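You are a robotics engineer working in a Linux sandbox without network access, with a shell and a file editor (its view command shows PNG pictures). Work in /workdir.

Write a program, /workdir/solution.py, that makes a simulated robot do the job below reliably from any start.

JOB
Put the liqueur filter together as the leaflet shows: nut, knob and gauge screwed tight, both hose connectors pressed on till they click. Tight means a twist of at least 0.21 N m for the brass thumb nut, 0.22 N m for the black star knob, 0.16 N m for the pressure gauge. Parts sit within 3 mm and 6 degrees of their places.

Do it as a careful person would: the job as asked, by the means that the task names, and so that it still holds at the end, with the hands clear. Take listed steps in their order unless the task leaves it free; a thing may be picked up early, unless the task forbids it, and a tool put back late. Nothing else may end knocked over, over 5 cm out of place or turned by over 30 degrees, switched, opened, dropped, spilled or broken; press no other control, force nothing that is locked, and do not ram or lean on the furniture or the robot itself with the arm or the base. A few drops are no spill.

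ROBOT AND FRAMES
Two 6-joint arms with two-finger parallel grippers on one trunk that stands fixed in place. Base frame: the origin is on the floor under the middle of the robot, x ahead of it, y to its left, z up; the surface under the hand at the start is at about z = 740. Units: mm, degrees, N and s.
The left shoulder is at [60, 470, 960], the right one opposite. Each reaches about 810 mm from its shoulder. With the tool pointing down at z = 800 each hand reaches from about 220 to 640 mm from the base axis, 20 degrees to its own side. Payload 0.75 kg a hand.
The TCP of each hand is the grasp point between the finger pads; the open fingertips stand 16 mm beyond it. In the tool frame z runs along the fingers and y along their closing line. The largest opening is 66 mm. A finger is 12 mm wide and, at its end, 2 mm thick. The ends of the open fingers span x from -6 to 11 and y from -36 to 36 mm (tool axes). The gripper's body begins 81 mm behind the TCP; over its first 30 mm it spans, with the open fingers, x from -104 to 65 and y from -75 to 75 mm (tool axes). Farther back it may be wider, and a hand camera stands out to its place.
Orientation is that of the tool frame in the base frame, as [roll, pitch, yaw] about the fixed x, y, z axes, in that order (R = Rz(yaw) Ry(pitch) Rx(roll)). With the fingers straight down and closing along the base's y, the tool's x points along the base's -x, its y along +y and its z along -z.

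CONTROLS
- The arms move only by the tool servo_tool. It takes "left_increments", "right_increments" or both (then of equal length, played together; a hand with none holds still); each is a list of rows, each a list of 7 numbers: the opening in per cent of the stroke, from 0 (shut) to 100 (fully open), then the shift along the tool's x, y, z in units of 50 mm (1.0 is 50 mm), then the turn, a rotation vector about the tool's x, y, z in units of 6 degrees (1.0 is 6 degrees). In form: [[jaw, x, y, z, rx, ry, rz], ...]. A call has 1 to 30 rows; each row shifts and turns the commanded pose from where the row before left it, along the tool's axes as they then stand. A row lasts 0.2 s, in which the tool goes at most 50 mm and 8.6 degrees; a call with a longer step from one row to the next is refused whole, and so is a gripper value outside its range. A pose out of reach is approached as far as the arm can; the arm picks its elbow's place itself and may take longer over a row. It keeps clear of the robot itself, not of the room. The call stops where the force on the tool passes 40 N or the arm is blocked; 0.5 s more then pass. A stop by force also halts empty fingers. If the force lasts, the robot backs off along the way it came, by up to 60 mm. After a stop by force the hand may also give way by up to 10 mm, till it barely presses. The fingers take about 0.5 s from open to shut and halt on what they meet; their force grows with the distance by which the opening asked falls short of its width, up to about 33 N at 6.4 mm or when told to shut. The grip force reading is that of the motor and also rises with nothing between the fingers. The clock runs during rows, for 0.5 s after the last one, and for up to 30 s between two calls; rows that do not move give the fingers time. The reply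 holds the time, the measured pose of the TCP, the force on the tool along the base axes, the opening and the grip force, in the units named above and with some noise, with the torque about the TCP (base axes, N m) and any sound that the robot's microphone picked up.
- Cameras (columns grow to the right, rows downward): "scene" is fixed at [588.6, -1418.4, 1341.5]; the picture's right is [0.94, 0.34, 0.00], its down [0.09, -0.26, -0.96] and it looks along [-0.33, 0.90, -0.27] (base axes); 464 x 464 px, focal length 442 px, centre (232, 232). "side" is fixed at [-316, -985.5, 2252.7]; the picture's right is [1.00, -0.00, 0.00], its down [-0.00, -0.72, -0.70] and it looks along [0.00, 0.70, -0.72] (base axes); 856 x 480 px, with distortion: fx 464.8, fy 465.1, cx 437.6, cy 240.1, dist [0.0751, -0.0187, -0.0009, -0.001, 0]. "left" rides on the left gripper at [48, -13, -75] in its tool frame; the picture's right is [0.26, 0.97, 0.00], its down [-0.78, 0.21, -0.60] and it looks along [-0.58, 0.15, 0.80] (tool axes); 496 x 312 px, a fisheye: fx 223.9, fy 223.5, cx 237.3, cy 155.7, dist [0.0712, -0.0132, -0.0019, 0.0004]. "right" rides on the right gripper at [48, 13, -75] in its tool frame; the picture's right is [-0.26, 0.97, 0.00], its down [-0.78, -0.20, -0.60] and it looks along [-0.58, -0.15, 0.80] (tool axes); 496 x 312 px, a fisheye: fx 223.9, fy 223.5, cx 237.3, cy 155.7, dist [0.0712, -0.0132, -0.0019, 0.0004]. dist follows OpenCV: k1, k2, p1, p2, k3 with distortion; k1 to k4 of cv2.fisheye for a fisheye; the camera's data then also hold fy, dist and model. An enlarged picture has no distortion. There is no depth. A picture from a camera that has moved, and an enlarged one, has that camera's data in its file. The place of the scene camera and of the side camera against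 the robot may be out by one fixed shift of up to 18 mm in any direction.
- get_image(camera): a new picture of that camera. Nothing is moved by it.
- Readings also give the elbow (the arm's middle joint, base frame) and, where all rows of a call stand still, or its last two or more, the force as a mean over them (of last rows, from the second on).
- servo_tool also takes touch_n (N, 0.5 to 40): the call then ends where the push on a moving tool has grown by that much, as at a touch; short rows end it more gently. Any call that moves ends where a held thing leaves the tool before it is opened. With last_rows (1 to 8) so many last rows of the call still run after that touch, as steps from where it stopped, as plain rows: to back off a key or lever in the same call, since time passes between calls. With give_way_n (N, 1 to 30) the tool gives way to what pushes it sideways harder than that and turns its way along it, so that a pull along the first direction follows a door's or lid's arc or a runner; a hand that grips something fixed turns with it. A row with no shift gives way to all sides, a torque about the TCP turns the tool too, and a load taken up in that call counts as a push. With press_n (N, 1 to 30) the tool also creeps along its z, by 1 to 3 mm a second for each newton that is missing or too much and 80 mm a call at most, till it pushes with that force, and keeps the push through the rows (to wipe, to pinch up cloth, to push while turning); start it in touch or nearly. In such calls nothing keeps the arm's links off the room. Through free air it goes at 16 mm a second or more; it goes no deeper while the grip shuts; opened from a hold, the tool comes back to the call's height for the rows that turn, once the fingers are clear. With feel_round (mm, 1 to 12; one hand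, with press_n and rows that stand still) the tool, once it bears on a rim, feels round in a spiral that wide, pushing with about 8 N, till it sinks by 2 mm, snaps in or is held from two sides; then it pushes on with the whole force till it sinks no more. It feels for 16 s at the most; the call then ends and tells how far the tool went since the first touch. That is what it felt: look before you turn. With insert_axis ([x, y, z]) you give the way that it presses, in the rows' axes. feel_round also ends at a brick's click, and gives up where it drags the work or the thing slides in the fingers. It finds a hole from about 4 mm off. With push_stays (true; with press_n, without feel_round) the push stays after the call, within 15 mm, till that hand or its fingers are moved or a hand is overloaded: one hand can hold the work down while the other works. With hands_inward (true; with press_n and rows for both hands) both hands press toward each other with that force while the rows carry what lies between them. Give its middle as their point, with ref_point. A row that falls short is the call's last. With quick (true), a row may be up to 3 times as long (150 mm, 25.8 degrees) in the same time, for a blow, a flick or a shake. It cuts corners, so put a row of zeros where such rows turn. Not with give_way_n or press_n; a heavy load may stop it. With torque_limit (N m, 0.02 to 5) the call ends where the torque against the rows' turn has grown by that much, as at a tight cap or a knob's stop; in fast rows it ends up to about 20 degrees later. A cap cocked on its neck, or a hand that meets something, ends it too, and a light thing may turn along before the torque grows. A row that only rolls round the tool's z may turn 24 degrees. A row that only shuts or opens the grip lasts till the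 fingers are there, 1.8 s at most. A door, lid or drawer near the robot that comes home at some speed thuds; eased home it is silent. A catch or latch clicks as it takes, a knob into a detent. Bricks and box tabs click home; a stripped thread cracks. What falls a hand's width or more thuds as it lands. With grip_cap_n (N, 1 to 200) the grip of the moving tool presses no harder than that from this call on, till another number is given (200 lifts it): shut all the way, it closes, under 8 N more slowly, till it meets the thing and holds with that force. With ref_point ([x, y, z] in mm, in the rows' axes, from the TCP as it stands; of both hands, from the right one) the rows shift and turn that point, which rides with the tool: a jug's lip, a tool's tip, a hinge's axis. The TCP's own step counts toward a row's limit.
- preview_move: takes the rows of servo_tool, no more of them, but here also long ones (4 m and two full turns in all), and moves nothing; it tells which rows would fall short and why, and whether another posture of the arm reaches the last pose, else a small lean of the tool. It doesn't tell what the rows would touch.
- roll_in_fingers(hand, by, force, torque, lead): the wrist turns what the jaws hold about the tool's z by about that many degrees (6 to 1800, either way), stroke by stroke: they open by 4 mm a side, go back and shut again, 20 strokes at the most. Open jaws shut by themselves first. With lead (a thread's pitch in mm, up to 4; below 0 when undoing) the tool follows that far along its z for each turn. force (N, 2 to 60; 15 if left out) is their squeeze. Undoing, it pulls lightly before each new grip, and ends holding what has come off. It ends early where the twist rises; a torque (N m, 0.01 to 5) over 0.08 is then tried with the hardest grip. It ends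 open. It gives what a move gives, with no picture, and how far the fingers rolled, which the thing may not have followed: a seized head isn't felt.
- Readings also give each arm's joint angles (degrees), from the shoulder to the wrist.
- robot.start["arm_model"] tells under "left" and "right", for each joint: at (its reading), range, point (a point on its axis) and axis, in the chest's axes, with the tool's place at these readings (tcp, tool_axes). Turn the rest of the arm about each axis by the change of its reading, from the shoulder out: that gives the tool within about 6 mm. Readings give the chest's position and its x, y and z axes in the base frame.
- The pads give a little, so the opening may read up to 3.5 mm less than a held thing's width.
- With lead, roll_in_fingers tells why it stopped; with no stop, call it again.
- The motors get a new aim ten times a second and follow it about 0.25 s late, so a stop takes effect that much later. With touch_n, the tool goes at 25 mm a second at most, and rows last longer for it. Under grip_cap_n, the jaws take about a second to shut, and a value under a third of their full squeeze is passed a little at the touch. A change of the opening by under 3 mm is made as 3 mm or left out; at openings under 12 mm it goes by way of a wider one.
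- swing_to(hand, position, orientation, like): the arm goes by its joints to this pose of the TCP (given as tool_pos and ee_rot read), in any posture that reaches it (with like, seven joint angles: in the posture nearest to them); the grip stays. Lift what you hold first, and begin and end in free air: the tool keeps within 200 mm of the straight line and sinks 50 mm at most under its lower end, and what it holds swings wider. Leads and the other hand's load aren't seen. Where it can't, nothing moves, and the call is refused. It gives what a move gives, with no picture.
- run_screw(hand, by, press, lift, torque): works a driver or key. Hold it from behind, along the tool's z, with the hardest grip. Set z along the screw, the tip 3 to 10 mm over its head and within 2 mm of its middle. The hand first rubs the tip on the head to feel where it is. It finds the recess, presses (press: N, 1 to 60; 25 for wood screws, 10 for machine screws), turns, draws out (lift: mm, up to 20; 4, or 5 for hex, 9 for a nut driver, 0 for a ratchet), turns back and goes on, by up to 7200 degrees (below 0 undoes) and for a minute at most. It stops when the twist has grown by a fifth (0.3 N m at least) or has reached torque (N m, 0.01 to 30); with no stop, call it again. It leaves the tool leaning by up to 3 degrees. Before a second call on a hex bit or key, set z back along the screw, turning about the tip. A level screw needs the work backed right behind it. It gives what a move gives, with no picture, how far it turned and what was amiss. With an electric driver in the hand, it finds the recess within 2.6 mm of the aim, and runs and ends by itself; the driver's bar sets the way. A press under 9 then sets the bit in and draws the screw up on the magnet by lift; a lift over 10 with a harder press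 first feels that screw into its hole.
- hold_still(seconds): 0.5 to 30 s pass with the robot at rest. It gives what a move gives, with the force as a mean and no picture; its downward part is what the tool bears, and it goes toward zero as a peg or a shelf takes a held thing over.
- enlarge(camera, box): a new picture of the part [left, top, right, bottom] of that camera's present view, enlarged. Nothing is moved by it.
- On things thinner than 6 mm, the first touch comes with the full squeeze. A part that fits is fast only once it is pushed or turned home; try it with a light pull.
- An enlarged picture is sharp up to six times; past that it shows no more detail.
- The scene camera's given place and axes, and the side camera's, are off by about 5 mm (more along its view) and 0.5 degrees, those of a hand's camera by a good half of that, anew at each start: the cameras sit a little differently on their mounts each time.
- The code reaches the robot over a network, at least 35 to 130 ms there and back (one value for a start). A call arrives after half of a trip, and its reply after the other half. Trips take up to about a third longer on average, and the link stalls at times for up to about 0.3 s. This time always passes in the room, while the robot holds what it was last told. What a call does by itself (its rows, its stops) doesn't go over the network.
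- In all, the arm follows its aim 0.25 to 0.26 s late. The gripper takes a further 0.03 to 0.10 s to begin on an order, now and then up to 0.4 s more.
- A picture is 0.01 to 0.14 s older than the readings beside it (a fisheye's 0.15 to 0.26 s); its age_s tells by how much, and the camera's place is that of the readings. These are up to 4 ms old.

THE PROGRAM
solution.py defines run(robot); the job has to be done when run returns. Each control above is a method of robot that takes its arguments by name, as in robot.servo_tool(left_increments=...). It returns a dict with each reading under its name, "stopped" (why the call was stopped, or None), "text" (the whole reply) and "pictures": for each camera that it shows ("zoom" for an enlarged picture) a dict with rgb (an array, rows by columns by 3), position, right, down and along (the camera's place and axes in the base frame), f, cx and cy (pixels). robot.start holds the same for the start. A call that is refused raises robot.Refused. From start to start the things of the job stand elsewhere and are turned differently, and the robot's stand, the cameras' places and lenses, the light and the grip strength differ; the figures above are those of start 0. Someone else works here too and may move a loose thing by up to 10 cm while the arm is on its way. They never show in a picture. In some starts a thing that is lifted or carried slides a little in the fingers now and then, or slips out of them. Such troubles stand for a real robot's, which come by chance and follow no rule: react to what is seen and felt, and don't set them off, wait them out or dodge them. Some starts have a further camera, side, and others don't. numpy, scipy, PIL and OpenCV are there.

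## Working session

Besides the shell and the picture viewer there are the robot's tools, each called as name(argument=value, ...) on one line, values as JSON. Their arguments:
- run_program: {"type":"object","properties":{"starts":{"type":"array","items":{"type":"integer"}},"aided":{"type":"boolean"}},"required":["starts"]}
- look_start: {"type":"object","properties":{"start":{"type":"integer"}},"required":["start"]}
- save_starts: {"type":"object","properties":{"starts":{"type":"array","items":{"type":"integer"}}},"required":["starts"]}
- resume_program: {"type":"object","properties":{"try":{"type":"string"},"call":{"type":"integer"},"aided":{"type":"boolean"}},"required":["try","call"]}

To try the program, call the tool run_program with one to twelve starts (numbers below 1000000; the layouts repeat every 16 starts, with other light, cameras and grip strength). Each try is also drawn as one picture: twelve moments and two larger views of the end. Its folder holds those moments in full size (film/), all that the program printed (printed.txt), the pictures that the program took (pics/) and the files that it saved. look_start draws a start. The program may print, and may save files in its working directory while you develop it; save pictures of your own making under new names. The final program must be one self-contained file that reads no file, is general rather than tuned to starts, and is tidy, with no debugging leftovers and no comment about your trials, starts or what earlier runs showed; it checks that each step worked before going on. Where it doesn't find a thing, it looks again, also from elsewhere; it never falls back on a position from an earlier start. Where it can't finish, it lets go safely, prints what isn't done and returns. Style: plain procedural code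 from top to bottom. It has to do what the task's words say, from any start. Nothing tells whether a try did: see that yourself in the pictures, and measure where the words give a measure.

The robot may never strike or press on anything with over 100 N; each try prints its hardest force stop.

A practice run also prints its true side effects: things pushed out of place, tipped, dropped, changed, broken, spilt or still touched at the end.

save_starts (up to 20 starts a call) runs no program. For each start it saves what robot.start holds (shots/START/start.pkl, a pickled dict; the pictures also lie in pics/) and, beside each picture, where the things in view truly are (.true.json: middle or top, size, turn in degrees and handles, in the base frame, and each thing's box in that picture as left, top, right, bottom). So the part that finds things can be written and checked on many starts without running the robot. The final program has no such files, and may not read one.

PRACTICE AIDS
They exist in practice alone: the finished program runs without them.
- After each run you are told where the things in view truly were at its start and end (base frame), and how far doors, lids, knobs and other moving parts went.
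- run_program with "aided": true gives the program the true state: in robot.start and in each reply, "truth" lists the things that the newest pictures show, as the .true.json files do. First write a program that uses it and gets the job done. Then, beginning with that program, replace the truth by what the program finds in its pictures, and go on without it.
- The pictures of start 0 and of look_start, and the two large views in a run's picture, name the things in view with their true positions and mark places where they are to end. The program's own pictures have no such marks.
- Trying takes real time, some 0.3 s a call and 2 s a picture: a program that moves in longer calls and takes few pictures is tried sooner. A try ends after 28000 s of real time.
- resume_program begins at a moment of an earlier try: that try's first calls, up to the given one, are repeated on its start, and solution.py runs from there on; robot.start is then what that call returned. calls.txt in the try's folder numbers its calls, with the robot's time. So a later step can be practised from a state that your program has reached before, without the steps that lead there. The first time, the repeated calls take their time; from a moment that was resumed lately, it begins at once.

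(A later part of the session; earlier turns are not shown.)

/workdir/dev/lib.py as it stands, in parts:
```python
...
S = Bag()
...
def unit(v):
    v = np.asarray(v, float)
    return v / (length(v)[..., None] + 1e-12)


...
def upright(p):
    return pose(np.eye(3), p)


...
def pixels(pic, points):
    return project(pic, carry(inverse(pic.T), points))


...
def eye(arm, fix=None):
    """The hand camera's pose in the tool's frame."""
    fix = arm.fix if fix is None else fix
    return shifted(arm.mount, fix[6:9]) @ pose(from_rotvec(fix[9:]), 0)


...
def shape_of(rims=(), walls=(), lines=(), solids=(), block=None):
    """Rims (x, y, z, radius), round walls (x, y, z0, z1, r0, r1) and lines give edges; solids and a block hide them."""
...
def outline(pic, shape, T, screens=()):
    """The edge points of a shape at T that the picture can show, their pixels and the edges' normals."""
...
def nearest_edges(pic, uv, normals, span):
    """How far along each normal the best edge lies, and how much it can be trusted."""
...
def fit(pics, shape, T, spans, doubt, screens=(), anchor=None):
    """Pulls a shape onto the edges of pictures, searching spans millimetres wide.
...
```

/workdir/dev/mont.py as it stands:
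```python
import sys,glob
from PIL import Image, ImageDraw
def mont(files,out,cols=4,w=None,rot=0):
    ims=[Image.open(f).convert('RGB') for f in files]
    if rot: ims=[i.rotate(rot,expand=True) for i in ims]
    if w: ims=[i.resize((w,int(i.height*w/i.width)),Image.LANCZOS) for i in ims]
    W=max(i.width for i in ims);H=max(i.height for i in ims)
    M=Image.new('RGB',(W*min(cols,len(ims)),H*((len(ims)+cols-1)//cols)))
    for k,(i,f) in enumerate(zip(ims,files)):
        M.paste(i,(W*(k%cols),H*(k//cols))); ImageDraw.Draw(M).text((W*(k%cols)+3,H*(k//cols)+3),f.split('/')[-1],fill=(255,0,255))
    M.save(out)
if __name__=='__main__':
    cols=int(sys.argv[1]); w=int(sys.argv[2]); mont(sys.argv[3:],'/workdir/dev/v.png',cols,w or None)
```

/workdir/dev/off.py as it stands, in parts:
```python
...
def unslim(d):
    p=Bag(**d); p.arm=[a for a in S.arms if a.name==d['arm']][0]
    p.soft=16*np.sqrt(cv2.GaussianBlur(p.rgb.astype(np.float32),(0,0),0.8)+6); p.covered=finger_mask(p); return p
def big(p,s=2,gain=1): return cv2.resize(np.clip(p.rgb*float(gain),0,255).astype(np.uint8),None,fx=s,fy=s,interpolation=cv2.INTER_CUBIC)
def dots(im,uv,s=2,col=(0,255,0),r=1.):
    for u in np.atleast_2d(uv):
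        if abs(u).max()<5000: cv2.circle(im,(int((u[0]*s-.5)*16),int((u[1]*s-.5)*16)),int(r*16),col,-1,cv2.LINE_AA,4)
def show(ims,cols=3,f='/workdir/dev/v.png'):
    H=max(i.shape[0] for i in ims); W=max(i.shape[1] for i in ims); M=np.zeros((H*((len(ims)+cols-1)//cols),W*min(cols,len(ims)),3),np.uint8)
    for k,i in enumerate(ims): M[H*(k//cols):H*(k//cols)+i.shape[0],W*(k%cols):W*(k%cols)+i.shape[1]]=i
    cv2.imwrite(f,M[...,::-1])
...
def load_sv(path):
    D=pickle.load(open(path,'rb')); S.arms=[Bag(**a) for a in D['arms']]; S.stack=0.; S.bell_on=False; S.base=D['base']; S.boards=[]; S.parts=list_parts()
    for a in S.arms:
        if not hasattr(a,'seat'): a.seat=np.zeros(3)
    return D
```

run_program(starts=[18,19,20,21,22,23,24,25,26,27,30], aided=true)

```text
start 18: the program ran to its end; ended at 98 s after 98 calls; force stops 0; side effects: none; picture: runs/014_start18/film.png
truly, at the start (base frame, mm): filter base middle [404.0, 88.0, 819.0], turned -77.0 degrees; red seal ring middle [396.0, 365.0, 753.0], turned -90.0 degrees; blue spacer disc middle [512.0, 540.0, 745.0], turned -38.0 degrees; brown filter pad middle [485.0, 241.0, 753.0], turned 53.0 degrees; blue spacer disc middle [562.0, 266.0, 754.0], turned -90.0 degrees; yellow filter pad middle [569.0, 362.0, 754.0], turned -45.0 degrees; blue spacer disc middle [478.0, 365.0, 754.0], turned -90.0 degrees; white filter pad middle [419.0, 512.0, 745.0], turned 92.0 degrees; blue spacer disc middle [346.0, 240.0, 751.0], turned -121.0 degrees; clear filter bell middle [560.0, -94.0, 804.0], turned -91.0 degrees; brass thumb nut middle [343.0, -61.0, 752.0], turned -144.0 degrees; black star knob middle [487.0, -199.0, 759.0], turned 31.0 degrees; pressure gauge middle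 [431.0, -117.0, 765.0], turned -18.0 degrees; red hose connector middle [470.0, -64.0, 760.0], turned -80.0 degrees; blue hose connector middle [380.0, -121.0, 760.0], turned 175.0 degrees; fittings board middle [478.0, -133.0, 749.0], turned -91.0 degrees
truly, at the end (base frame, mm): filter base middle [404.0, 88.0, 819.0], turned -77.0 degrees; red seal ring middle [396.0, 365.0, 753.0], turned -90.0 degrees; blue spacer disc middle [512.0, 540.0, 745.0], turned -38.0 degrees; brown filter pad middle [485.0, 241.0, 753.0], turned 53.0 degrees; blue spacer disc middle [562.0, 266.0, 754.0], turned -90.0 degrees; yellow filter pad middle [569.0, 362.0, 754.0], turned -45.0 degrees; blue spacer disc middle [478.0, 365.0, 754.0], turned -90.0 degrees; white filter pad middle [419.0, 512.0, 745.0], turned 92.0 degrees; blue spacer disc middle [346.0, 240.0, 751.0], turned -121.0 degrees; clear filter bell middle [560.0, -94.0, 804.0], turned -91.0 degrees; brass thumb nut middle [343.0, -61.0, 752.0], turned -144.0 degrees; black star knob middle [487.0, -199.0, 759.0], turned 31.0 degrees; pressure gauge middle [431.0, -117.0, 765.0], turned -18.0 degrees; red hose connector middle [470.0, -64.0, 760.0], turned -80.0 degrees; blue hose connector middle [380.0, -121.0, 760.0], turned 175.0 degrees; disc board middle [478.0, 365.0, 744.0], turned -90.0 degrees
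err [1.27 0.98] 0.04 t 97.8 113

start 19: the program ran to its end; ended at 106 s after 104 calls; force stops 0; side effects: none; picture: runs/014_start19/film.png
truly, at the start (base frame, mm): filter base middle [469.0, -63.0, 819.0], turned 11.0 degrees; red seal ring middle [446.0, 215.0, 753.0], turned -90.0 degrees; blue spacer disc middle [534.0, 373.0, 745.0], turned 60.0 degrees; brown filter pad middle [535.0, 97.0, 754.0], turned -1.0 degrees; blue spacer disc middle [631.0, 108.0, 754.0], turned -132.0 degrees; yellow filter pad middle [610.0, 215.0, 754.0], turned -90.0 degrees; blue spacer disc middle [528.0, 215.0, 754.0], turned -90.0 degrees; white filter pad middle [520.0, 295.0, 754.0], turned 33.0 degrees; blue spacer disc middle [449.0, 117.0, 754.0], turned -102.0 degrees; clear filter bell middle [599.0, -240.0, 804.0], turned -89.0 degrees; brass thumb nut middle [498.0, -234.0, 755.0], turned 51.0 degrees; black star knob middle [529.0, -354.0, 759.0], turned -107.0 degrees; pressure gauge middle [601.0, -320.0, 765.0], turned -89.0 degrees; red hose connector middle [401.0, -289.0, 760.0], turned 53.0 degrees; blue hose connector middle [407.0, -339.0, 760.0], turned -41.0 degrees; fittings board middle [518.0, -281.0, 749.0], turned -89.0 degrees
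truly, at the end (base frame, mm): filter base middle [469.0, -63.0, 819.0], turned 11.0 degrees; red seal ring middle [446.0, 215.0, 753.0], turned -90.0 degrees; blue spacer disc middle [534.0, 373.0, 745.0], turned 60.0 degrees; brown filter pad middle [535.0, 97.0, 754.0], turned -1.0 degrees; blue spacer disc middle [631.0, 108.0, 754.0], turned -132.0 degrees; yellow filter pad middle [610.0, 215.0, 754.0], turned -90.0 degrees; blue spacer disc middle [528.0, 215.0, 754.0], turned -90.0 degrees; white filter pad middle [520.0, 295.0, 754.0], turned 33.0 degrees; blue spacer disc middle [449.0, 117.0, 754.0], turned -102.0 degrees; clear filter bell middle [599.0, -240.0, 804.0], turned -89.0 degrees; brass thumb nut middle [498.0, -234.0, 755.0], turned 51.0 degrees; black star knob middle [529.0, -354.0, 759.0], turned -107.0 degrees; pressure gauge middle [601.0, -320.0, 765.0], turned -89.0 degrees; red hose connector middle [401.0, -289.0, 760.0], turned 53.0 degrees; blue hose connector middle [407.0, -339.0, 760.0], turned -41.0 degrees; fittings board middle [518.0, -281.0, 749.0], turned -89.0 degrees
err [4.48 4.42] 0.4 t 106.3 120

start 20: the program ran to its end; ended at 135 s after 115 calls; force stops 0; side effects: none; picture: runs/014_start20/film.png
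truly, at the start (base frame, mm): filter base middle [451.0, -35.0, 819.0], turned -100.0 degrees; red seal ring middle [380.0, 208.0, 753.0], turned -91.0 degrees; blue spacer disc middle [525.0, 344.0, 751.0], turned -57.0 degrees; brown filter pad middle [470.0, 112.0, 754.0], turned 151.0 degrees; blue spacer disc middle [608.0, 109.0, 752.0], turned 132.0 degrees; yellow filter pad middle [531.0, 211.0, 754.0], turned -92.0 degrees; blue spacer disc middle [453.0, 211.0, 754.0], turned -15.0 degrees; white filter pad middle [424.0, 391.0, 745.0], turned 72.0 degrees; blue spacer disc middle [372.0, 119.0, 754.0], turned -155.0 degrees; clear filter bell middle [545.0, -86.0, 768.0], turned -27.0 degrees; brass thumb nut middle [369.0, -218.0, 755.0], turned 179.0 degrees; black star knob middle [402.0, -370.0, 755.0], turned 62.0 degrees; pressure gauge middle [592.0, -343.0, 765.0], turned 2.0 degrees; red hose connector middle [455.0, -285.0, 760.0], turned -23.0 degrees; blue hose connector middle [403.0, -266.0, 760.0], turned 94.0 degrees; disc board middle [478.0, 215.0, 744.0], turned -90.0 degrees
truly, at the end (base frame, mm): filter base middle [451.0, -35.0, 819.0], turned -100.0 degrees; red seal ring middle [380.0, 208.0, 753.0], turned -91.0 degrees; blue spacer disc middle [525.0, 344.0, 751.0], turned -57.0 degrees; brown filter pad middle [470.0, 112.0, 754.0], turned 151.0 degrees; blue spacer disc middle [608.0, 109.0, 752.0], turned 132.0 degrees; yellow filter pad middle [531.0, 211.0, 754.0], turned -92.0 degrees; blue spacer disc middle [453.0, 211.0, 754.0], turned -15.0 degrees; white filter pad middle [424.0, 391.0, 745.0], turned 72.0 degrees; blue spacer disc middle [372.0, 119.0, 754.0], turned -155.0 degrees; clear filter bell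 middle [545.0, -86.0, 768.0], turned -27.0 degrees; brass thumb nut middle [369.0, -218.0, 755.0], turned 179.0 degrees; black star knob middle [402.0, -370.0, 755.0], turned 62.0 degrees; pressure gauge middle [592.0, -343.0, 765.0], turned 2.0 degrees; red hose connector middle [455.0, -285.0, 760.0], turned -23.0 degrees; blue hose connector middle [403.0, -266.0, 760.0], turned 94.0 degrees; fittings board middle [478.0, -275.0, 749.0], turned -90.0 degrees
err [-0.8   3.86] 0.82 t 135.1 132

start 21: the program ran to its end; ended at 106 s after 99 calls; force stops 0; side effects: none; picture: runs/014_start21/film.png
truly, at the start (base frame, mm): filter base middle [400.0, -147.0, 819.0], turned -137.0 degrees; red seal ring middle [279.0, 217.0, 749.0], turned -113.0 degrees; blue spacer disc middle [547.0, 254.0, 750.0], turned -128.0 degrees; brown filter pad middle [428.0, 35.0, 754.0], turned -90.0 degrees; blue spacer disc middle [510.0, 35.0, 754.0], turned -90.0 degrees; yellow filter pad middle [510.0, 115.0, 754.0], turned -90.0 degrees; blue spacer disc middle [421.0, 159.0, 754.0], turned -141.0 degrees; white filter pad middle [400.0, 274.0, 745.0], turned -163.0 degrees; blue spacer disc middle [360.0, 23.0, 754.0], turned 115.0 degrees; clear filter bell middle [459.0, -315.0, 804.0], turned 84.0 degrees; brass thumb nut middle [398.0, -290.0, 755.0], turned -161.0 degrees; black star knob middle [428.0, -450.0, 759.0], turned -60.0 degrees; pressure gauge middle [493.0, -409.0, 765.0], turned -100.0 degrees; red hose connector middle [256.0, -317.0, 750.0], turned -15.0 degrees; blue hose connector middle [554.0, -274.0, 751.0], turned 61.0 degrees; fittings board middle [426.0, -374.0, 749.0], turned -95.0 degrees
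truly, at the end (base frame, mm): filter base middle [400.0, -147.0, 819.0], turned -137.0 degrees; red seal ring middle [279.0, 217.0, 749.0], turned -113.0 degrees; blue spacer disc middle [547.0, 254.0, 750.0], turned -128.0 degrees; brown filter pad middle [428.0, 35.0, 754.0], turned -90.0 degrees; blue spacer disc middle [510.0, 35.0, 754.0], turned -90.0 degrees; yellow filter pad middle [510.0, 115.0, 754.0], turned -90.0 degrees; blue spacer disc middle [421.0, 159.0, 754.0], turned -141.0 degrees; white filter pad middle [400.0, 274.0, 745.0], turned -163.0 degrees; blue spacer disc middle [360.0, 23.0, 754.0], turned 115.0 degrees; clear filter bell middle [459.0, -315.0, 804.0], turned 84.0 degrees; brass thumb nut middle [398.0, -290.0, 755.0], turned -161.0 degrees; black star knob middle [428.0, -450.0, 759.0], turned -60.0 degrees; pressure gauge middle [493.0, -409.0, 765.0], turned -100.0 degrees; red hose connector middle [256.0, -317.0, 750.0], turned -15.0 degrees; blue hose connector middle [554.0, -274.0, 751.0], turned 61.0 degrees; fittings board middle [426.0, -374.0, 749.0], turned -95.0 degrees
err [2.62 3.59] 0.29 t 106.3 122

start 22: the program crashed; ended at 51 s after 30 calls; force stops 0; side effects: none; picture: runs/014_start22/film.png
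truly, at the start (base frame, mm): filter base middle [399.0, -15.0, 819.0], turned 1.0 degrees; red seal ring middle [349.0, 300.0, 752.0], turned -85.0 degrees; blue spacer disc middle [404.0, 442.0, 745.0], turned 136.0 degrees; brown filter pad middle [488.0, 199.0, 754.0], turned -17.0 degrees; blue spacer disc middle [555.0, 213.0, 754.0], turned -4.0 degrees; yellow filter pad middle [575.0, 284.0, 754.0], turned 132.0 degrees; blue spacer disc middle [494.0, 289.0, 754.0], turned 92.0 degrees; white filter pad middle [509.0, 445.0, 745.0], turned -39.0 degrees; blue spacer disc middle [382.0, 178.0, 754.0], turned -25.0 degrees; clear filter bell middle [293.0, -320.0, 769.0], turned -65.0 degrees; brass thumb nut middle [592.0, -275.0, 755.0], turned 18.0 degrees; black star knob middle [453.0, -281.0, 759.0], turned -67.0 degrees; pressure gauge middle [556.0, -196.0, 765.0], turned -33.0 degrees; red hose connector middle [574.0, -133.0, 753.0], turned 140.0 degrees; blue hose connector middle [500.0, -133.0, 753.0], turned 35.0 degrees; disc board middle [478.0, 265.0, 744.0], turned -90.0 degrees
truly, at the end (base frame, mm): filter base middle [399.0, -15.0, 819.0], turned 1.0 degrees; red seal ring middle [349.0, 300.0, 752.0], turned -85.0 degrees; blue spacer disc middle [404.0, 442.0, 745.0], turned 136.0 degrees; brown filter pad middle [488.0, 199.0, 754.0], turned -17.0 degrees; blue spacer disc middle [555.0, 213.0, 754.0], turned -4.0 degrees; yellow filter pad middle [575.0, 284.0, 754.0], turned 132.0 degrees; blue spacer disc middle [494.0, 289.0, 754.0], turned 92.0 degrees; white filter pad middle [509.0, 445.0, 745.0], turned -39.0 degrees; blue spacer disc middle [382.0, 178.0, 754.0], turned -25.0 degrees; clear filter bell middle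 [293.0, -320.0, 769.0], turned -65.0 degrees; brass thumb nut middle [592.0, -275.0, 755.0], turned 18.0 degrees; black star knob middle [453.0, -281.0, 759.0], turned -67.0 degrees; pressure gauge middle [556.0, -196.0, 765.0], turned -33.0 degrees; red hose connector middle [574.0, -133.0, 753.0], turned 140.0 degrees; blue hose connector middle [500.0, -133.0, 753.0], turned 35.0 degrees; fittings board middle [478.0, -225.0, 749.0], turned -90.0 degrees
Traceback (most recent call last):
  File "solution.py", line 1079, in run
    find_base(); log('base found',S.reply['t'],S.base[:3,3])
    ~~~~~~~~~^^
  File "solution.py", line 666, in find_base
    raise Trouble("the base was not found")
<run_path>.Trouble: the base was not found

start 23: the program ran to its end; ended at 96 s after 99 calls; force stops 0; side effects: none; picture: runs/014_start23/film.png
truly, at the start (base frame, mm): filter base middle [374.0, 16.0, 819.0], turned 63.0 degrees; red seal ring middle [368.0, 318.0, 753.0], turned 92.0 degrees; blue spacer disc middle [450.0, 445.0, 745.0], turned 85.0 degrees; brown filter pad middle [492.0, 241.0, 754.0], turned -63.0 degrees; blue spacer disc middle [575.0, 137.0, 752.0], turned -38.0 degrees; yellow filter pad middle [562.0, 291.0, 754.0], turned -75.0 degrees; blue spacer disc middle [343.0, 415.0, 745.0], turned -116.0 degrees; white filter pad middle [566.0, 374.0, 754.0], turned -107.0 degrees; blue spacer disc middle [401.0, 226.0, 754.0], turned -73.0 degrees; clear filter bell middle [575.0, -187.0, 804.0], turned -84.0 degrees; brass thumb nut middle [348.0, -299.0, 753.0], turned 105.0 degrees; black star knob middle [451.0, -354.0, 750.0], turned 154.0 degrees; pressure gauge middle [490.0, -259.0, 765.0], turned 110.0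 degrees; red hose connector middle [386.0, -159.0, 760.0], turned -66.0 degrees; blue hose connector middle [432.0, -134.0, 753.0], turned -178.0 degrees; fittings board middle [478.0, -225.0, 749.0], turned -90.0 degrees
truly, at the end (base frame, mm): filter base middle [374.0, 16.0, 819.0], turned 63.0 degrees; red seal ring middle [368.0, 318.0, 753.0], turned 92.0 degrees; blue spacer disc middle [450.0, 445.0, 745.0], turned 85.0 degrees; brown filter pad middle [492.0, 241.0, 754.0], turned -63.0 degrees; blue spacer disc middle [575.0, 137.0, 752.0], turned -38.0 degrees; yellow filter pad middle [562.0, 291.0, 754.0], turned -75.0 degrees; blue spacer disc middle [343.0, 415.0, 745.0], turned -116.0 degrees; white filter pad middle [566.0, 374.0, 754.0], turned -107.0 degrees; blue spacer disc middle [401.0, 226.0, 754.0], turned -73.0 degrees; clear filter bell middle [575.0, -187.0, 804.0], turned -84.0 degrees; brass thumb nut middle [348.0, -299.0, 753.0], turned 105.0 degrees; black star knob middle [451.0, -354.0, 750.0], turned 154.0 degrees; pressure gauge middle [490.0, -259.0, 765.0], turned 110.0 degrees; red hose connector middle [386.0, -159.0, 760.0], turned -66.0 degrees; blue hose connector middle [432.0, -134.0, 753.0], turned -178.0 degrees; disc board middle [478.0, 265.0, 744.0], turned -90.0 degrees
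err [-1.32 -1.97] -0.58 t 96.2 109

start 24: the program ran to its end; ended at 120 s after 102 calls; force stops 0; side effects: none; picture: runs/014_start24/film.png
truly, at the start (base frame, mm): filter base middle [403.0, -87.0, 819.0], turned 124.0 degrees; red seal ring middle [368.0, 173.0, 753.0], turned 24.0 degrees; blue spacer disc middle [568.0, 268.0, 754.0], turned 13.0 degrees; brown filter pad middle [443.0, 70.0, 754.0], turned -145.0 degrees; blue spacer disc middle [556.0, 51.0, 754.0], turned -94.0 degrees; yellow filter pad middle [498.0, 204.0, 754.0], turned -89.0 degrees; blue spacer disc middle [348.0, 295.0, 751.0], turned 28.0 degrees; white filter pad middle [426.0, 297.0, 751.0], turned -10.0 degrees; blue spacer disc middle [347.0, 78.0, 752.0], turned 32.0 degrees; clear filter bell middle [586.0, -331.0, 804.0], turned -2.0 degrees; brass thumb nut middle [458.0, -250.0, 755.0], turned -46.0 degrees; black star knob middle [447.0, -456.0, 750.0], turned 69.0 degrees; pressure gauge middle [385.0, -313.0, 765.0], turned -156.0 degrees; red hose connector middle [358.0, -396.0, 760.0], turned 52.0 degrees; blue hose connector middle [450.0, -341.0, 760.0], turned -159.0 degrees; fittings board middle [478.0, -325.0, 749.0], turned -90.0 degrees
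truly, at the end (base frame, mm): filter base middle [403.0, -87.0, 819.0], turned 124.0 degrees; red seal ring middle [368.0, 173.0, 753.0], turned 24.0 degrees; blue spacer disc middle [568.0, 268.0, 754.0], turned 13.0 degrees; brown filter pad middle [443.0, 70.0, 754.0], turned -145.0 degrees; yellow filter pad middle [498.0, 204.0, 754.0], turned -89.0 degrees; blue spacer disc middle [348.0, 295.0, 751.0], turned 28.0 degrees; white filter pad middle [426.0, 297.0, 751.0], turned -10.0 degrees; blue spacer disc middle [347.0, 78.0, 752.0], turned 32.0 degrees; clear filter bell middle [586.0, -331.0, 804.0], turned -2.0 degrees; brass thumb nut middle [458.0, -250.0, 755.0], turned -46.0 degrees; black star knob middle [447.0, -456.0, 750.0], turned 69.0 degrees; pressure gauge middle [385.0, -313.0, 765.0], turned -156.0 degrees; red hose connector middle [358.0, -396.0, 760.0], turned 52.0 degrees; blue hose connector middle [450.0, -341.0, 760.0], turned -159.0 degrees; fittings board middle [478.0, -325.0, 749.0], turned -90.0 degrees
err [-8.94  1.96] 0.12 t 120.4 122

start 25: the program ran to its end; ended at 98 s after 99 calls; force stops 0; side effects: none; picture: runs/014_start25/film.png
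truly, at the start (base frame, mm): filter base middle [418.0, 73.0, 819.0], turned -93.0 degrees; red seal ring middle [346.0, 315.0, 753.0], turned -90.0 degrees; blue spacer disc middle [419.0, 391.0, 754.0], turned 92.0 degrees; brown filter pad middle [432.0, 212.0, 754.0], turned 127.0 degrees; blue spacer disc middle [555.0, 228.0, 753.0], turned -3.0 degrees; yellow filter pad middle [495.0, 336.0, 754.0], turned -5.0 degrees; blue spacer disc middle [428.0, 315.0, 754.0], turned -90.0 degrees; white filter pad middle [392.0, 512.0, 745.0], turned 89.0 degrees; blue spacer disc middle [312.0, 235.0, 754.0], turned 125.0 degrees; clear filter bell middle [481.0, -94.0, 804.0], turned -152.0 degrees; brass thumb nut middle [325.0, -107.0, 755.0], turned 169.0 degrees; black star knob middle [439.0, -349.0, 750.0], turned -161.0 degrees; pressure gauge middle [536.0, -204.0, 765.0], turned -157.0 degrees; red hose connector middle [406.0, -80.0, 753.0], turned 50.0 degrees; blue hose connector middle [324.0, -173.0, 760.0], turned 89.0 degrees; fittings board middle [428.0, -175.0, 749.0], turned -90.0 degrees
truly, at the end (base frame, mm): filter base middle [418.0, 73.0, 819.0], turned -93.0 degrees; red seal ring middle [346.0, 315.0, 753.0], turned -90.0 degrees; blue spacer disc middle [419.0, 391.0, 754.0], turned 92.0 degrees; brown filter pad middle [432.0, 212.0, 754.0], turned 127.0 degrees; blue spacer disc middle [555.0, 228.0, 753.0], turned -3.0 degrees; yellow filter pad middle [495.0, 336.0, 754.0], turned -5.0 degrees; blue spacer disc middle [428.0, 315.0, 754.0], turned -90.0 degrees; white filter pad middle [392.0, 512.0, 745.0], turned 89.0 degrees; blue spacer disc middle [312.0, 235.0, 754.0], turned 125.0 degrees; clear filter bell middle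 [481.0, -94.0, 804.0], turned -152.0 degrees; brass thumb nut middle [325.0, -107.0, 755.0], turned 169.0 degrees; black star knob middle [439.0, -349.0, 750.0], turned -161.0 degrees; pressure gauge middle [536.0, -204.0, 765.0], turned -157.0 degrees; red hose connector middle [406.0, -80.0, 753.0], turned 50.0 degrees; blue hose connector middle [324.0, -173.0, 760.0], turned 89.0 degrees; disc board middle [428.0, 315.0, 744.0], turned -90.0 degrees
err [1.91 1.04] -0.03 t 97.6 108

start 26: the program ran to its end; ended at 106 s after 99 calls; force stops 0; side effects: none; picture: runs/014_start26/film.png
truly, at the start (base frame, mm): filter base middle [471.0, 82.0, 819.0], turned 179.0 degrees; red seal ring middle [371.0, 317.0, 753.0], turned -115.0 degrees; blue spacer disc middle [538.0, 377.0, 754.0], turned 175.0 degrees; brown filter pad middle [462.0, 227.0, 754.0], turned -151.0 degrees; blue spacer disc middle [600.0, 189.0, 753.0], turned -93.0 degrees; yellow filter pad middle [576.0, 313.0, 754.0], turned -91.0 degrees; blue spacer disc middle [494.0, 314.0, 754.0], turned -91.0 degrees; white filter pad middle [513.0, 468.0, 745.0], turned 54.0 degrees; blue spacer disc middle [376.0, 216.0, 754.0], turned -90.0 degrees; clear filter bell middle [520.0, -123.0, 804.0], turned 1.0 degrees; brass thumb nut middle [443.0, -151.0, 755.0], turned 20.0 degrees; black star knob middle [440.0, -311.0, 750.0], turned -58.0 degrees; pressure gauge middle [600.0, -106.0, 765.0], turned -19.0 degrees; red hose connector middle [461.0, -203.0, 760.0], turned 137.0 degrees; blue hose connector middle [309.0, -186.0, 751.0], turned -3.0 degrees; fittings board middle [478.0, -175.0, 749.0], turned -90.0 degrees
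truly, at the end (base frame, mm): filter base middle [471.0, 82.0, 819.0], turned 179.0 degrees; red seal ring middle [371.0, 317.0, 753.0], turned -115.0 degrees; blue spacer disc middle [538.0, 377.0, 754.0], turned 175.0 degrees; brown filter pad middle [462.0, 227.0, 754.0], turned -151.0 degrees; blue spacer disc middle [600.0, 189.0, 753.0], turned -93.0 degrees; yellow filter pad middle [576.0, 313.0, 754.0], turned -91.0 degrees; blue spacer disc middle [494.0, 314.0, 754.0], turned -91.0 degrees; white filter pad middle [513.0, 468.0, 745.0], turned 54.0 degrees; blue spacer disc middle [376.0, 216.0, 754.0], turned -90.0 degrees; clear filter bell middle [520.0, -123.0, 804.0], turned 1.0 degrees; brass thumb nut middle [443.0, -151.0, 755.0], turned 20.0 degrees; black star knob middle [440.0, -311.0, 750.0], turned -58.0 degrees; pressure gauge middle [600.0, -106.0, 765.0], turned -19.0 degrees; red hose connector middle [461.0, -203.0, 760.0], turned 137.0 degrees; blue hose connector middle [309.0, -186.0, 751.0], turned -3.0 degrees; disc board middle [494.0, 314.0, 744.0], turned -91.0 degrees
err [-0.63 -0.93] -0.82 t 105.7 120

start 27: the program crashed; ended at 51 s after 30 calls; force stops 0; side effects: none; picture: runs/014_start27/film.png
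truly, at the start (base frame, mm): filter base middle [456.0, -16.0, 819.0], turned 174.0 degrees; red seal ring middle [388.0, 260.0, 753.0], turned 158.0 degrees; blue spacer disc middle [490.0, 388.0, 753.0], turned -140.0 degrees; brown filter pad middle [478.0, 185.0, 754.0], turned -90.0 degrees; blue spacer disc middle [596.0, 176.0, 754.0], turned -35.0 degrees; yellow filter pad middle [560.0, 265.0, 754.0], turned -90.0 degrees; blue spacer disc middle [483.0, 302.0, 754.0], turned -74.0 degrees; white filter pad middle [396.0, 345.0, 754.0], turned -90.0 degrees; blue spacer disc middle [371.0, 170.0, 754.0], turned 126.0 degrees; clear filter bell middle [588.0, -53.0, 769.0], turned 153.0 degrees; brass thumb nut middle [494.0, -171.0, 755.0], turned -81.0 degrees; black star knob middle [452.0, -290.0, 759.0], turned -134.0 degrees; pressure gauge middle [545.0, -281.0, 765.0], turned -135.0 degrees; red hose connector middle [425.0, -160.0, 760.0], turned -135.0 degrees; blue hose connector middle [369.0, -149.0, 760.0], turned -35.0 degrees; disc board middle [478.0, 265.0, 744.0], turned -90.0 degrees
truly, at the end (base frame, mm): filter base middle [456.0, -16.0, 819.0], turned 174.0 degrees; red seal ring middle [388.0, 260.0, 753.0], turned 158.0 degrees; blue spacer disc middle [490.0, 388.0, 753.0], turned -140.0 degrees; brown filter pad middle [478.0, 185.0, 754.0], turned -90.0 degrees; blue spacer disc middle [596.0, 176.0, 754.0], turned -35.0 degrees; yellow filter pad middle [560.0, 265.0, 754.0], turned -90.0 degrees; blue spacer disc middle [483.0, 302.0, 754.0], turned -74.0 degrees; white filter pad middle [396.0, 345.0, 754.0], turned -90.0 degrees; blue spacer disc middle [371.0, 170.0, 754.0], turned 126.0 degrees; clear filter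 bell middle [588.0, -53.0, 769.0], turned 153.0 degrees; brass thumb nut middle [494.0, -171.0, 755.0], turned -81.0 degrees; black star knob middle [452.0, -290.0, 759.0], turned -134.0 degrees; pressure gauge middle [545.0, -281.0, 765.0], turned -135.0 degrees; red hose connector middle [425.0, -160.0, 760.0], turned -135.0 degrees; blue hose connector middle [369.0, -149.0, 760.0], turned -35.0 degrees; fittings board middle [478.0, -225.0, 749.0], turned -90.0 degrees
Traceback (most recent call last):
  File "solution.py", line 1079, in run
    find_base(); log('base found',S.reply['t'],S.base[:3,3])
    ~~~~~~~~~^^
  File "solution.py", line 666, in find_base
    raise Trouble("the base was not found")
<run_path>.Trouble: the base was not found

start 30: the program ran to its end; ended at 100 s after 100 calls; force stops 0; side effects: none; picture: runs/014_start30/film.png
truly, at the start (base frame, mm): filter base middle [419.0, 34.0, 819.0], turned 167.0 degrees; red seal ring middle [396.0, 265.0, 753.0], turned -90.0 degrees; blue spacer disc middle [404.0, 342.0, 754.0], turned 130.0 degrees; brown filter pad middle [459.0, 160.0, 754.0], turned -90.0 degrees; blue spacer disc middle [587.0, 174.0, 754.0], turned 59.0 degrees; yellow filter pad middle [319.0, 380.0, 745.0], turned -180.0 degrees; blue spacer disc middle [496.0, 301.0, 754.0], turned 150.0 degrees; white filter pad middle [583.0, 441.0, 745.0], turned 38.0 degrees; blue spacer disc middle [375.0, 160.0, 754.0], turned -8.0 degrees; clear filter bell middle [624.0, -88.0, 768.0], turned 150.0 degrees; brass thumb nut middle [368.0, -229.0, 755.0], turned 92.0 degrees; black star knob middle [453.0, -292.0, 759.0], turned 136.0 degrees; pressure gauge middle [509.0, -178.0, 765.0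], turned 13.0 degrees; red hose connector middle [422.0, -141.0, 760.0], turned 25.0 degrees; blue hose connector middle [374.0, -328.0, 750.0], turned -75.0 degrees; fittings board middle [478.0, -225.0, 749.0], turned -90.0 degrees
truly, at the end (base frame, mm): filter base middle [419.0, 34.0, 819.0], turned 167.0 degrees; red seal ring middle [396.0, 265.0, 753.0], turned -90.0 degrees; blue spacer disc middle [404.0, 342.0, 754.0], turned 130.0 degrees; brown filter pad middle [459.0, 160.0, 754.0], turned -90.0 degrees; blue spacer disc middle [587.0, 174.0, 754.0], turned 59.0 degrees; yellow filter pad middle [319.0, 380.0, 745.0], turned -180.0 degrees; blue spacer disc middle [496.0, 301.0, 754.0], turned 150.0 degrees; white filter pad middle [583.0, 441.0, 745.0], turned 38.0 degrees; blue spacer disc middle [375.0, 160.0, 754.0], turned -8.0 degrees; clear filter bell middle [624.0, -88.0, 768.0], turned 150.0 degrees; brass thumb nut middle [368.0, -229.0, 755.0], turned 92.0 degrees; black star knob middle [453.0, -292.0, 759.0], turned 136.0 degrees; pressure gauge middle [509.0, -178.0, 765.0], turned 13.0 degrees; red hose connector middle [422.0, -141.0, 760.0], turned 25.0 degrees; blue hose connector middle [374.0, -328.0, 750.0], turned -75.0 degrees; disc board middle [478.0, 265.0, 744.0], turned -90.0 degrees
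err [ 3.41 -5.04] -0.25 t 99.9 109
```

```bash
cd /workdir; ls runs/014_start22/pics | head -30; python3 dev/mont.py 4 496 $(ls runs/014_start22/pics/*{left,right}.png | sort | sed -n 3,8p) $(ls runs/014_start27/pics/*{left,right}.png | sort | sed -n 3,8p)
```

```text
000_left.json
000_left.png
000_right.json
000_right.png
000_scene.json
000_scene.png
000_side.json
000_side.png
003_left.json
003_left.png
007_right.json
007_right.png
011_left.json
011_left.png
015_right.json
015_right.png
019_left.json
019_left.png
023_right.json
023_right.png
026_left.json
026_left.png
030_right.json
030_right.png
034_left.json
034_left.png
037_right.json
037_right.png
```

View /workdir/dev/v.png

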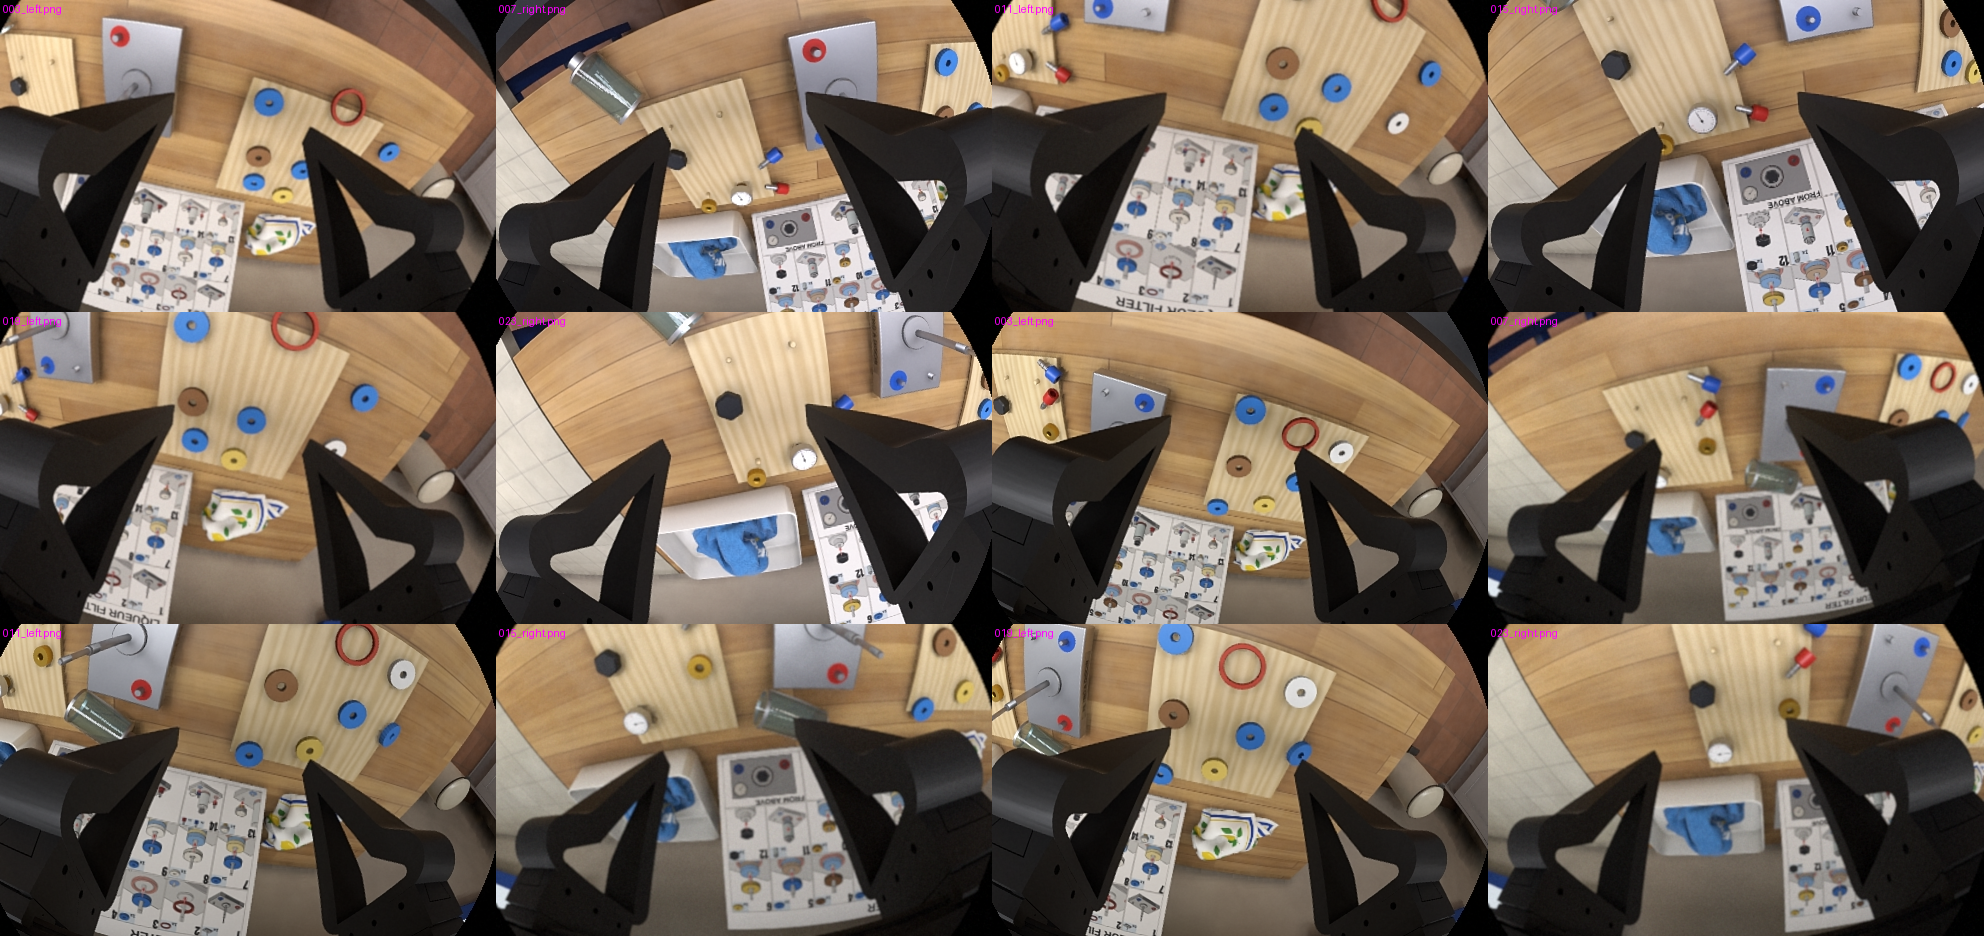

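```bash
cd /workdir/dev; cat > c1.py <<'E'
from off import *
import glob
from scipy.optimize import least_squares
def lines(P):
    x0,x1,t,kb,kc,m=P; L=14; out=[]
    for s in (1,-1):
        out+=[((x0,33*s,16),(x1,33*s,16)),((x0,33*s,16),(x0-kb*L,33*s,16-L)),((x1,(33+t)*s,16),(x1+kc*L,(33+t+m*L)*s,16-L))]
    return np.array(out,float)
def shape(P):
    Ls=lines(P); sh=shape_of(); k=np.linspace(.12,.88,7)[:,None]
    sh.points=np.vstack([a+k*(b-a) for a,b in Ls]); sh.tangents=np.vstack([np.tile(unit(b-a),(7,1)) for a,b in Ls]); return sh
groups=[]
for f in sorted(glob.glob('../runs/01[34]_*/sv.pkl')):
    D=load_sv(f)
    for arm in S.arms:
        g=[]
        for d in D['tips']:
            if d['arm']==arm.name:
                p=unslim(d); p.T=arm.mount.copy(); p.covered[:]=False
                p.soft=np.repeat(2*np.clip(cv2.GaussianBlur(p.rgb.max(2).astype(np.float32),(0,0),.8),45,125)[...,None],3,2); g.append(p)
        groups.append((f[8:19],arm,g))
P=np.array([-3.5,7.5,2,.37,.36,.28]); Ts=[np.eye(4)]*len(groups)
for it in range(3):
    obs=[]
    for k,(n,arm,g) in enumerate(groups):
        r=fit(g,shape(P),Ts[k],(6,5,4,3,2,1.5,1) if it==0 else (1.5,1,.7),(.01,.01,.01,4,4,4),anchor=np.eye(4)); Ts[k]=r.T
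        if it==2: print(n,arm.name,-r.T[:3,3],round(r.score,2),arm.fix[6:9],[ (fit([p],shape(P),r.T,(1,.7),(.01,.01,.01,4,4,4)).T[:3,3]-r.T[:3,3]).round(1) for p in g])
        for p in g:
            pts,uv,nr=outline(p,shape(P),r.T)
            if len(pts)==42:
                off,tr=nearest_edges(p,uv,nr,5.); obs.append((k,p,uv+off[:,None]*nr,tr))
    def res(x):
        out=[]; t=x[6:].reshape(-1,3); Ls=lines(x[:6])
        for k,p,e,tr in obs:
            ab=pixels(p,Ls+t[k]); a=np.repeat(ab[:,0],7,0); d=unit(np.repeat(ab[:,1]-ab[:,0],7,0)); out.append(tr*((e-a)[:,0]*d[:,1]-(e-a)[:,1]*d[:,0]))
        return np.r_[np.concatenate(out),t.ravel()/3]
    o=least_squares(res,np.r_[P,np.array([T[:3,3] for T in Ts]).ravel()],loss='soft_l1',f_scale=.5); P=o.x[:6]; t=o.x[6:].reshape(-1,3); Ts=[upright(v) for v in t]
    print(P.round(3),t.mean(0),t.std(0),np.median(abs(o.fun)),len(obs))
ims=[]
for k,(n,arm,g) in enumerate(groups[:6]):
    im=big(g[0],1); dots(im,outline(g[0],shape(P),Ts[k])[1],1); ims.append(im)
show(ims,3)
E
python3 c1.py
```

```text
[1.09 7.9  3.73 0.79 0.23 0.35] [0.02 0.4  1.33] [2.15 1.93 2.79] 0.25657618290677053 44
[-1.01  8.04  3.33  0.31  0.21  0.42] [0.02 0.4  1.38] [2.15 1.98 2.85] 0.2617904338806099 44
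013_start16 left [ 2.68 -0.23 -4.8 ] 0.78 [ 3.2   0.22 -6.97] [array([0., 0., 0.]), array([-0. , -0. ,  0.1])]
013_start16 right [ 1.43  2.1  -5.95] 0.78 [ 2.25  2.17 -5.39] [array([-0. , -0. ,  0.1]), array([-0. , -0. , -0.1])]
013_start17 left [ 1.9   0.84 -0.96] 0.81 [ 2.17  0.7  -3.89] [array([-0., -0., -0.]), array([0., 0., 0.])]
013_start17 right [0.57 1.   1.98] 0.76 [ 0.17  1.22 -2.07] [array([-0. , -0. ,  0.1]), array([ 0. ,  0. , -0.1])]
014_start18 left [-0.09 -1.29 -0.73] 0.79 [ 0.87 -0.57 -3.43] [array([-0. ,  0. ,  0.1]), array([ 0. , -0. , -0.1])]
014_start18 right [-1.65 -1.45  4.08] 0.79 [-1.02 -1.57  0.85] [array([-0. ,  0. ,  0.1]), array([ 0. ,  0. , -0.1])]
014_start19 left [ 1.59 -0.61 -4.9 ] 0.78 [ 2.74 -1.46 -8.15] [array([-0. ,  0. ,  0.1]), array([-0., -0., -0.])]
014_start19 right [-2.28  1.85 -4.85] 0.36 [-6.32 -2.75  3.59] [array([ 0.3,  0.4, -0.8]), array([-0.3, -0.4,  0.8])]
014_start20 left [-0.01  0.63 -1.01] 0.75 [ 1.73 -0.29 -3.87] [array([-0.1,  0. ,  0.2]), array([ 0. , -0. , -0.1])]
014_start20 right [ 1.34  3.72 -1.66] 0.74 [ 1.91  4.36 -3.24] [array([-0. , -0. ,  0.2]), array([-0. ,  0. , -0.1])]
014_start21 left [ 1.99 -0.42 -0.57] 0.74 [ 2.95 -0.95 -3.51] [array([-0.,  0., -0.]), array([ 0., -0.,  0.])]
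014_start21 right [-1.16 -2.51  0.79] 0.69 [-0.11 -1.88 -2.02] [array([0., 0., 0.]), array([ 0.,  0., -0.])]
014_start23 left [ 4.16 -0.49 -3.24] 0.79 [ 4.16 -0.39 -6.56] [array([-0. ,  0. ,  0.1]), array([-0., -0.,  0.])]
014_start23 right [-1.02 -3.5   3.89] 0.77 [-0.56 -2.16 -0.31] [array([ 0. , -0. ,  0.1]), array([-0. ,  0. , -0.1])]
014_start24 left [-0.89 -1.25 -2.2 ] 0.78 [ 0.01 -3.18 -5.1 ] [array([0. , 0. , 0.1]), array([-0., -0., -0.])]
014_start24 right [-4.12 -3.65  2.67] 0.8 [-2.43 -1.72 -1.3 ] [array([ 0., -0.,  0.]), array([ 0.,  0., -0.])]
014_start25 left [ 2.67  1.35 -4.06] 0.78 [ 4.86 -0.16 -5.13] [array([-0. ,  0. ,  0.2]), array([-0. , -0. , -0.1])]
014_start25 right [-1.17  2.35 -4.21] 0.17 [ 5.58  2.62 -5.98] [array([-0.1, -0.2,  0.4]), array([-0.1, -0.2,  0.4])]
014_start26 left [ 0.34 -1.76 -0.3 ] 0.76 [ 1.83 -1.8  -2.88] [array([0. , 0. , 0.1]), array([-0., -0., -0.])]
014_start26 right [-4.27  0.2   0.43] 0.72 [-3.3   1.03 -2.51] [array([0., 0., 0.]), array([-0., -0., -0.])]
014_start30 left [-1.03 -2.65 -0.6 ] 0.79 [ 0.37 -4.09 -1.89] [array([-0.,  0.,  0.]), array([ 0., -0.,  0.])]
014_start30 right [-2.78 -3.39 -1.43] 0.38 [-2.86 -4.09 -1.53] [array([ 0.1,  0.1, -0.3]), array([-0. ,  0.1, -0.2])]
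[-1.48  8.11  2.81  0.19  0.2   0.43] [0.06 0.51 1.12] [2.12 1.9  2.78] 0.35023415726494644 42
```

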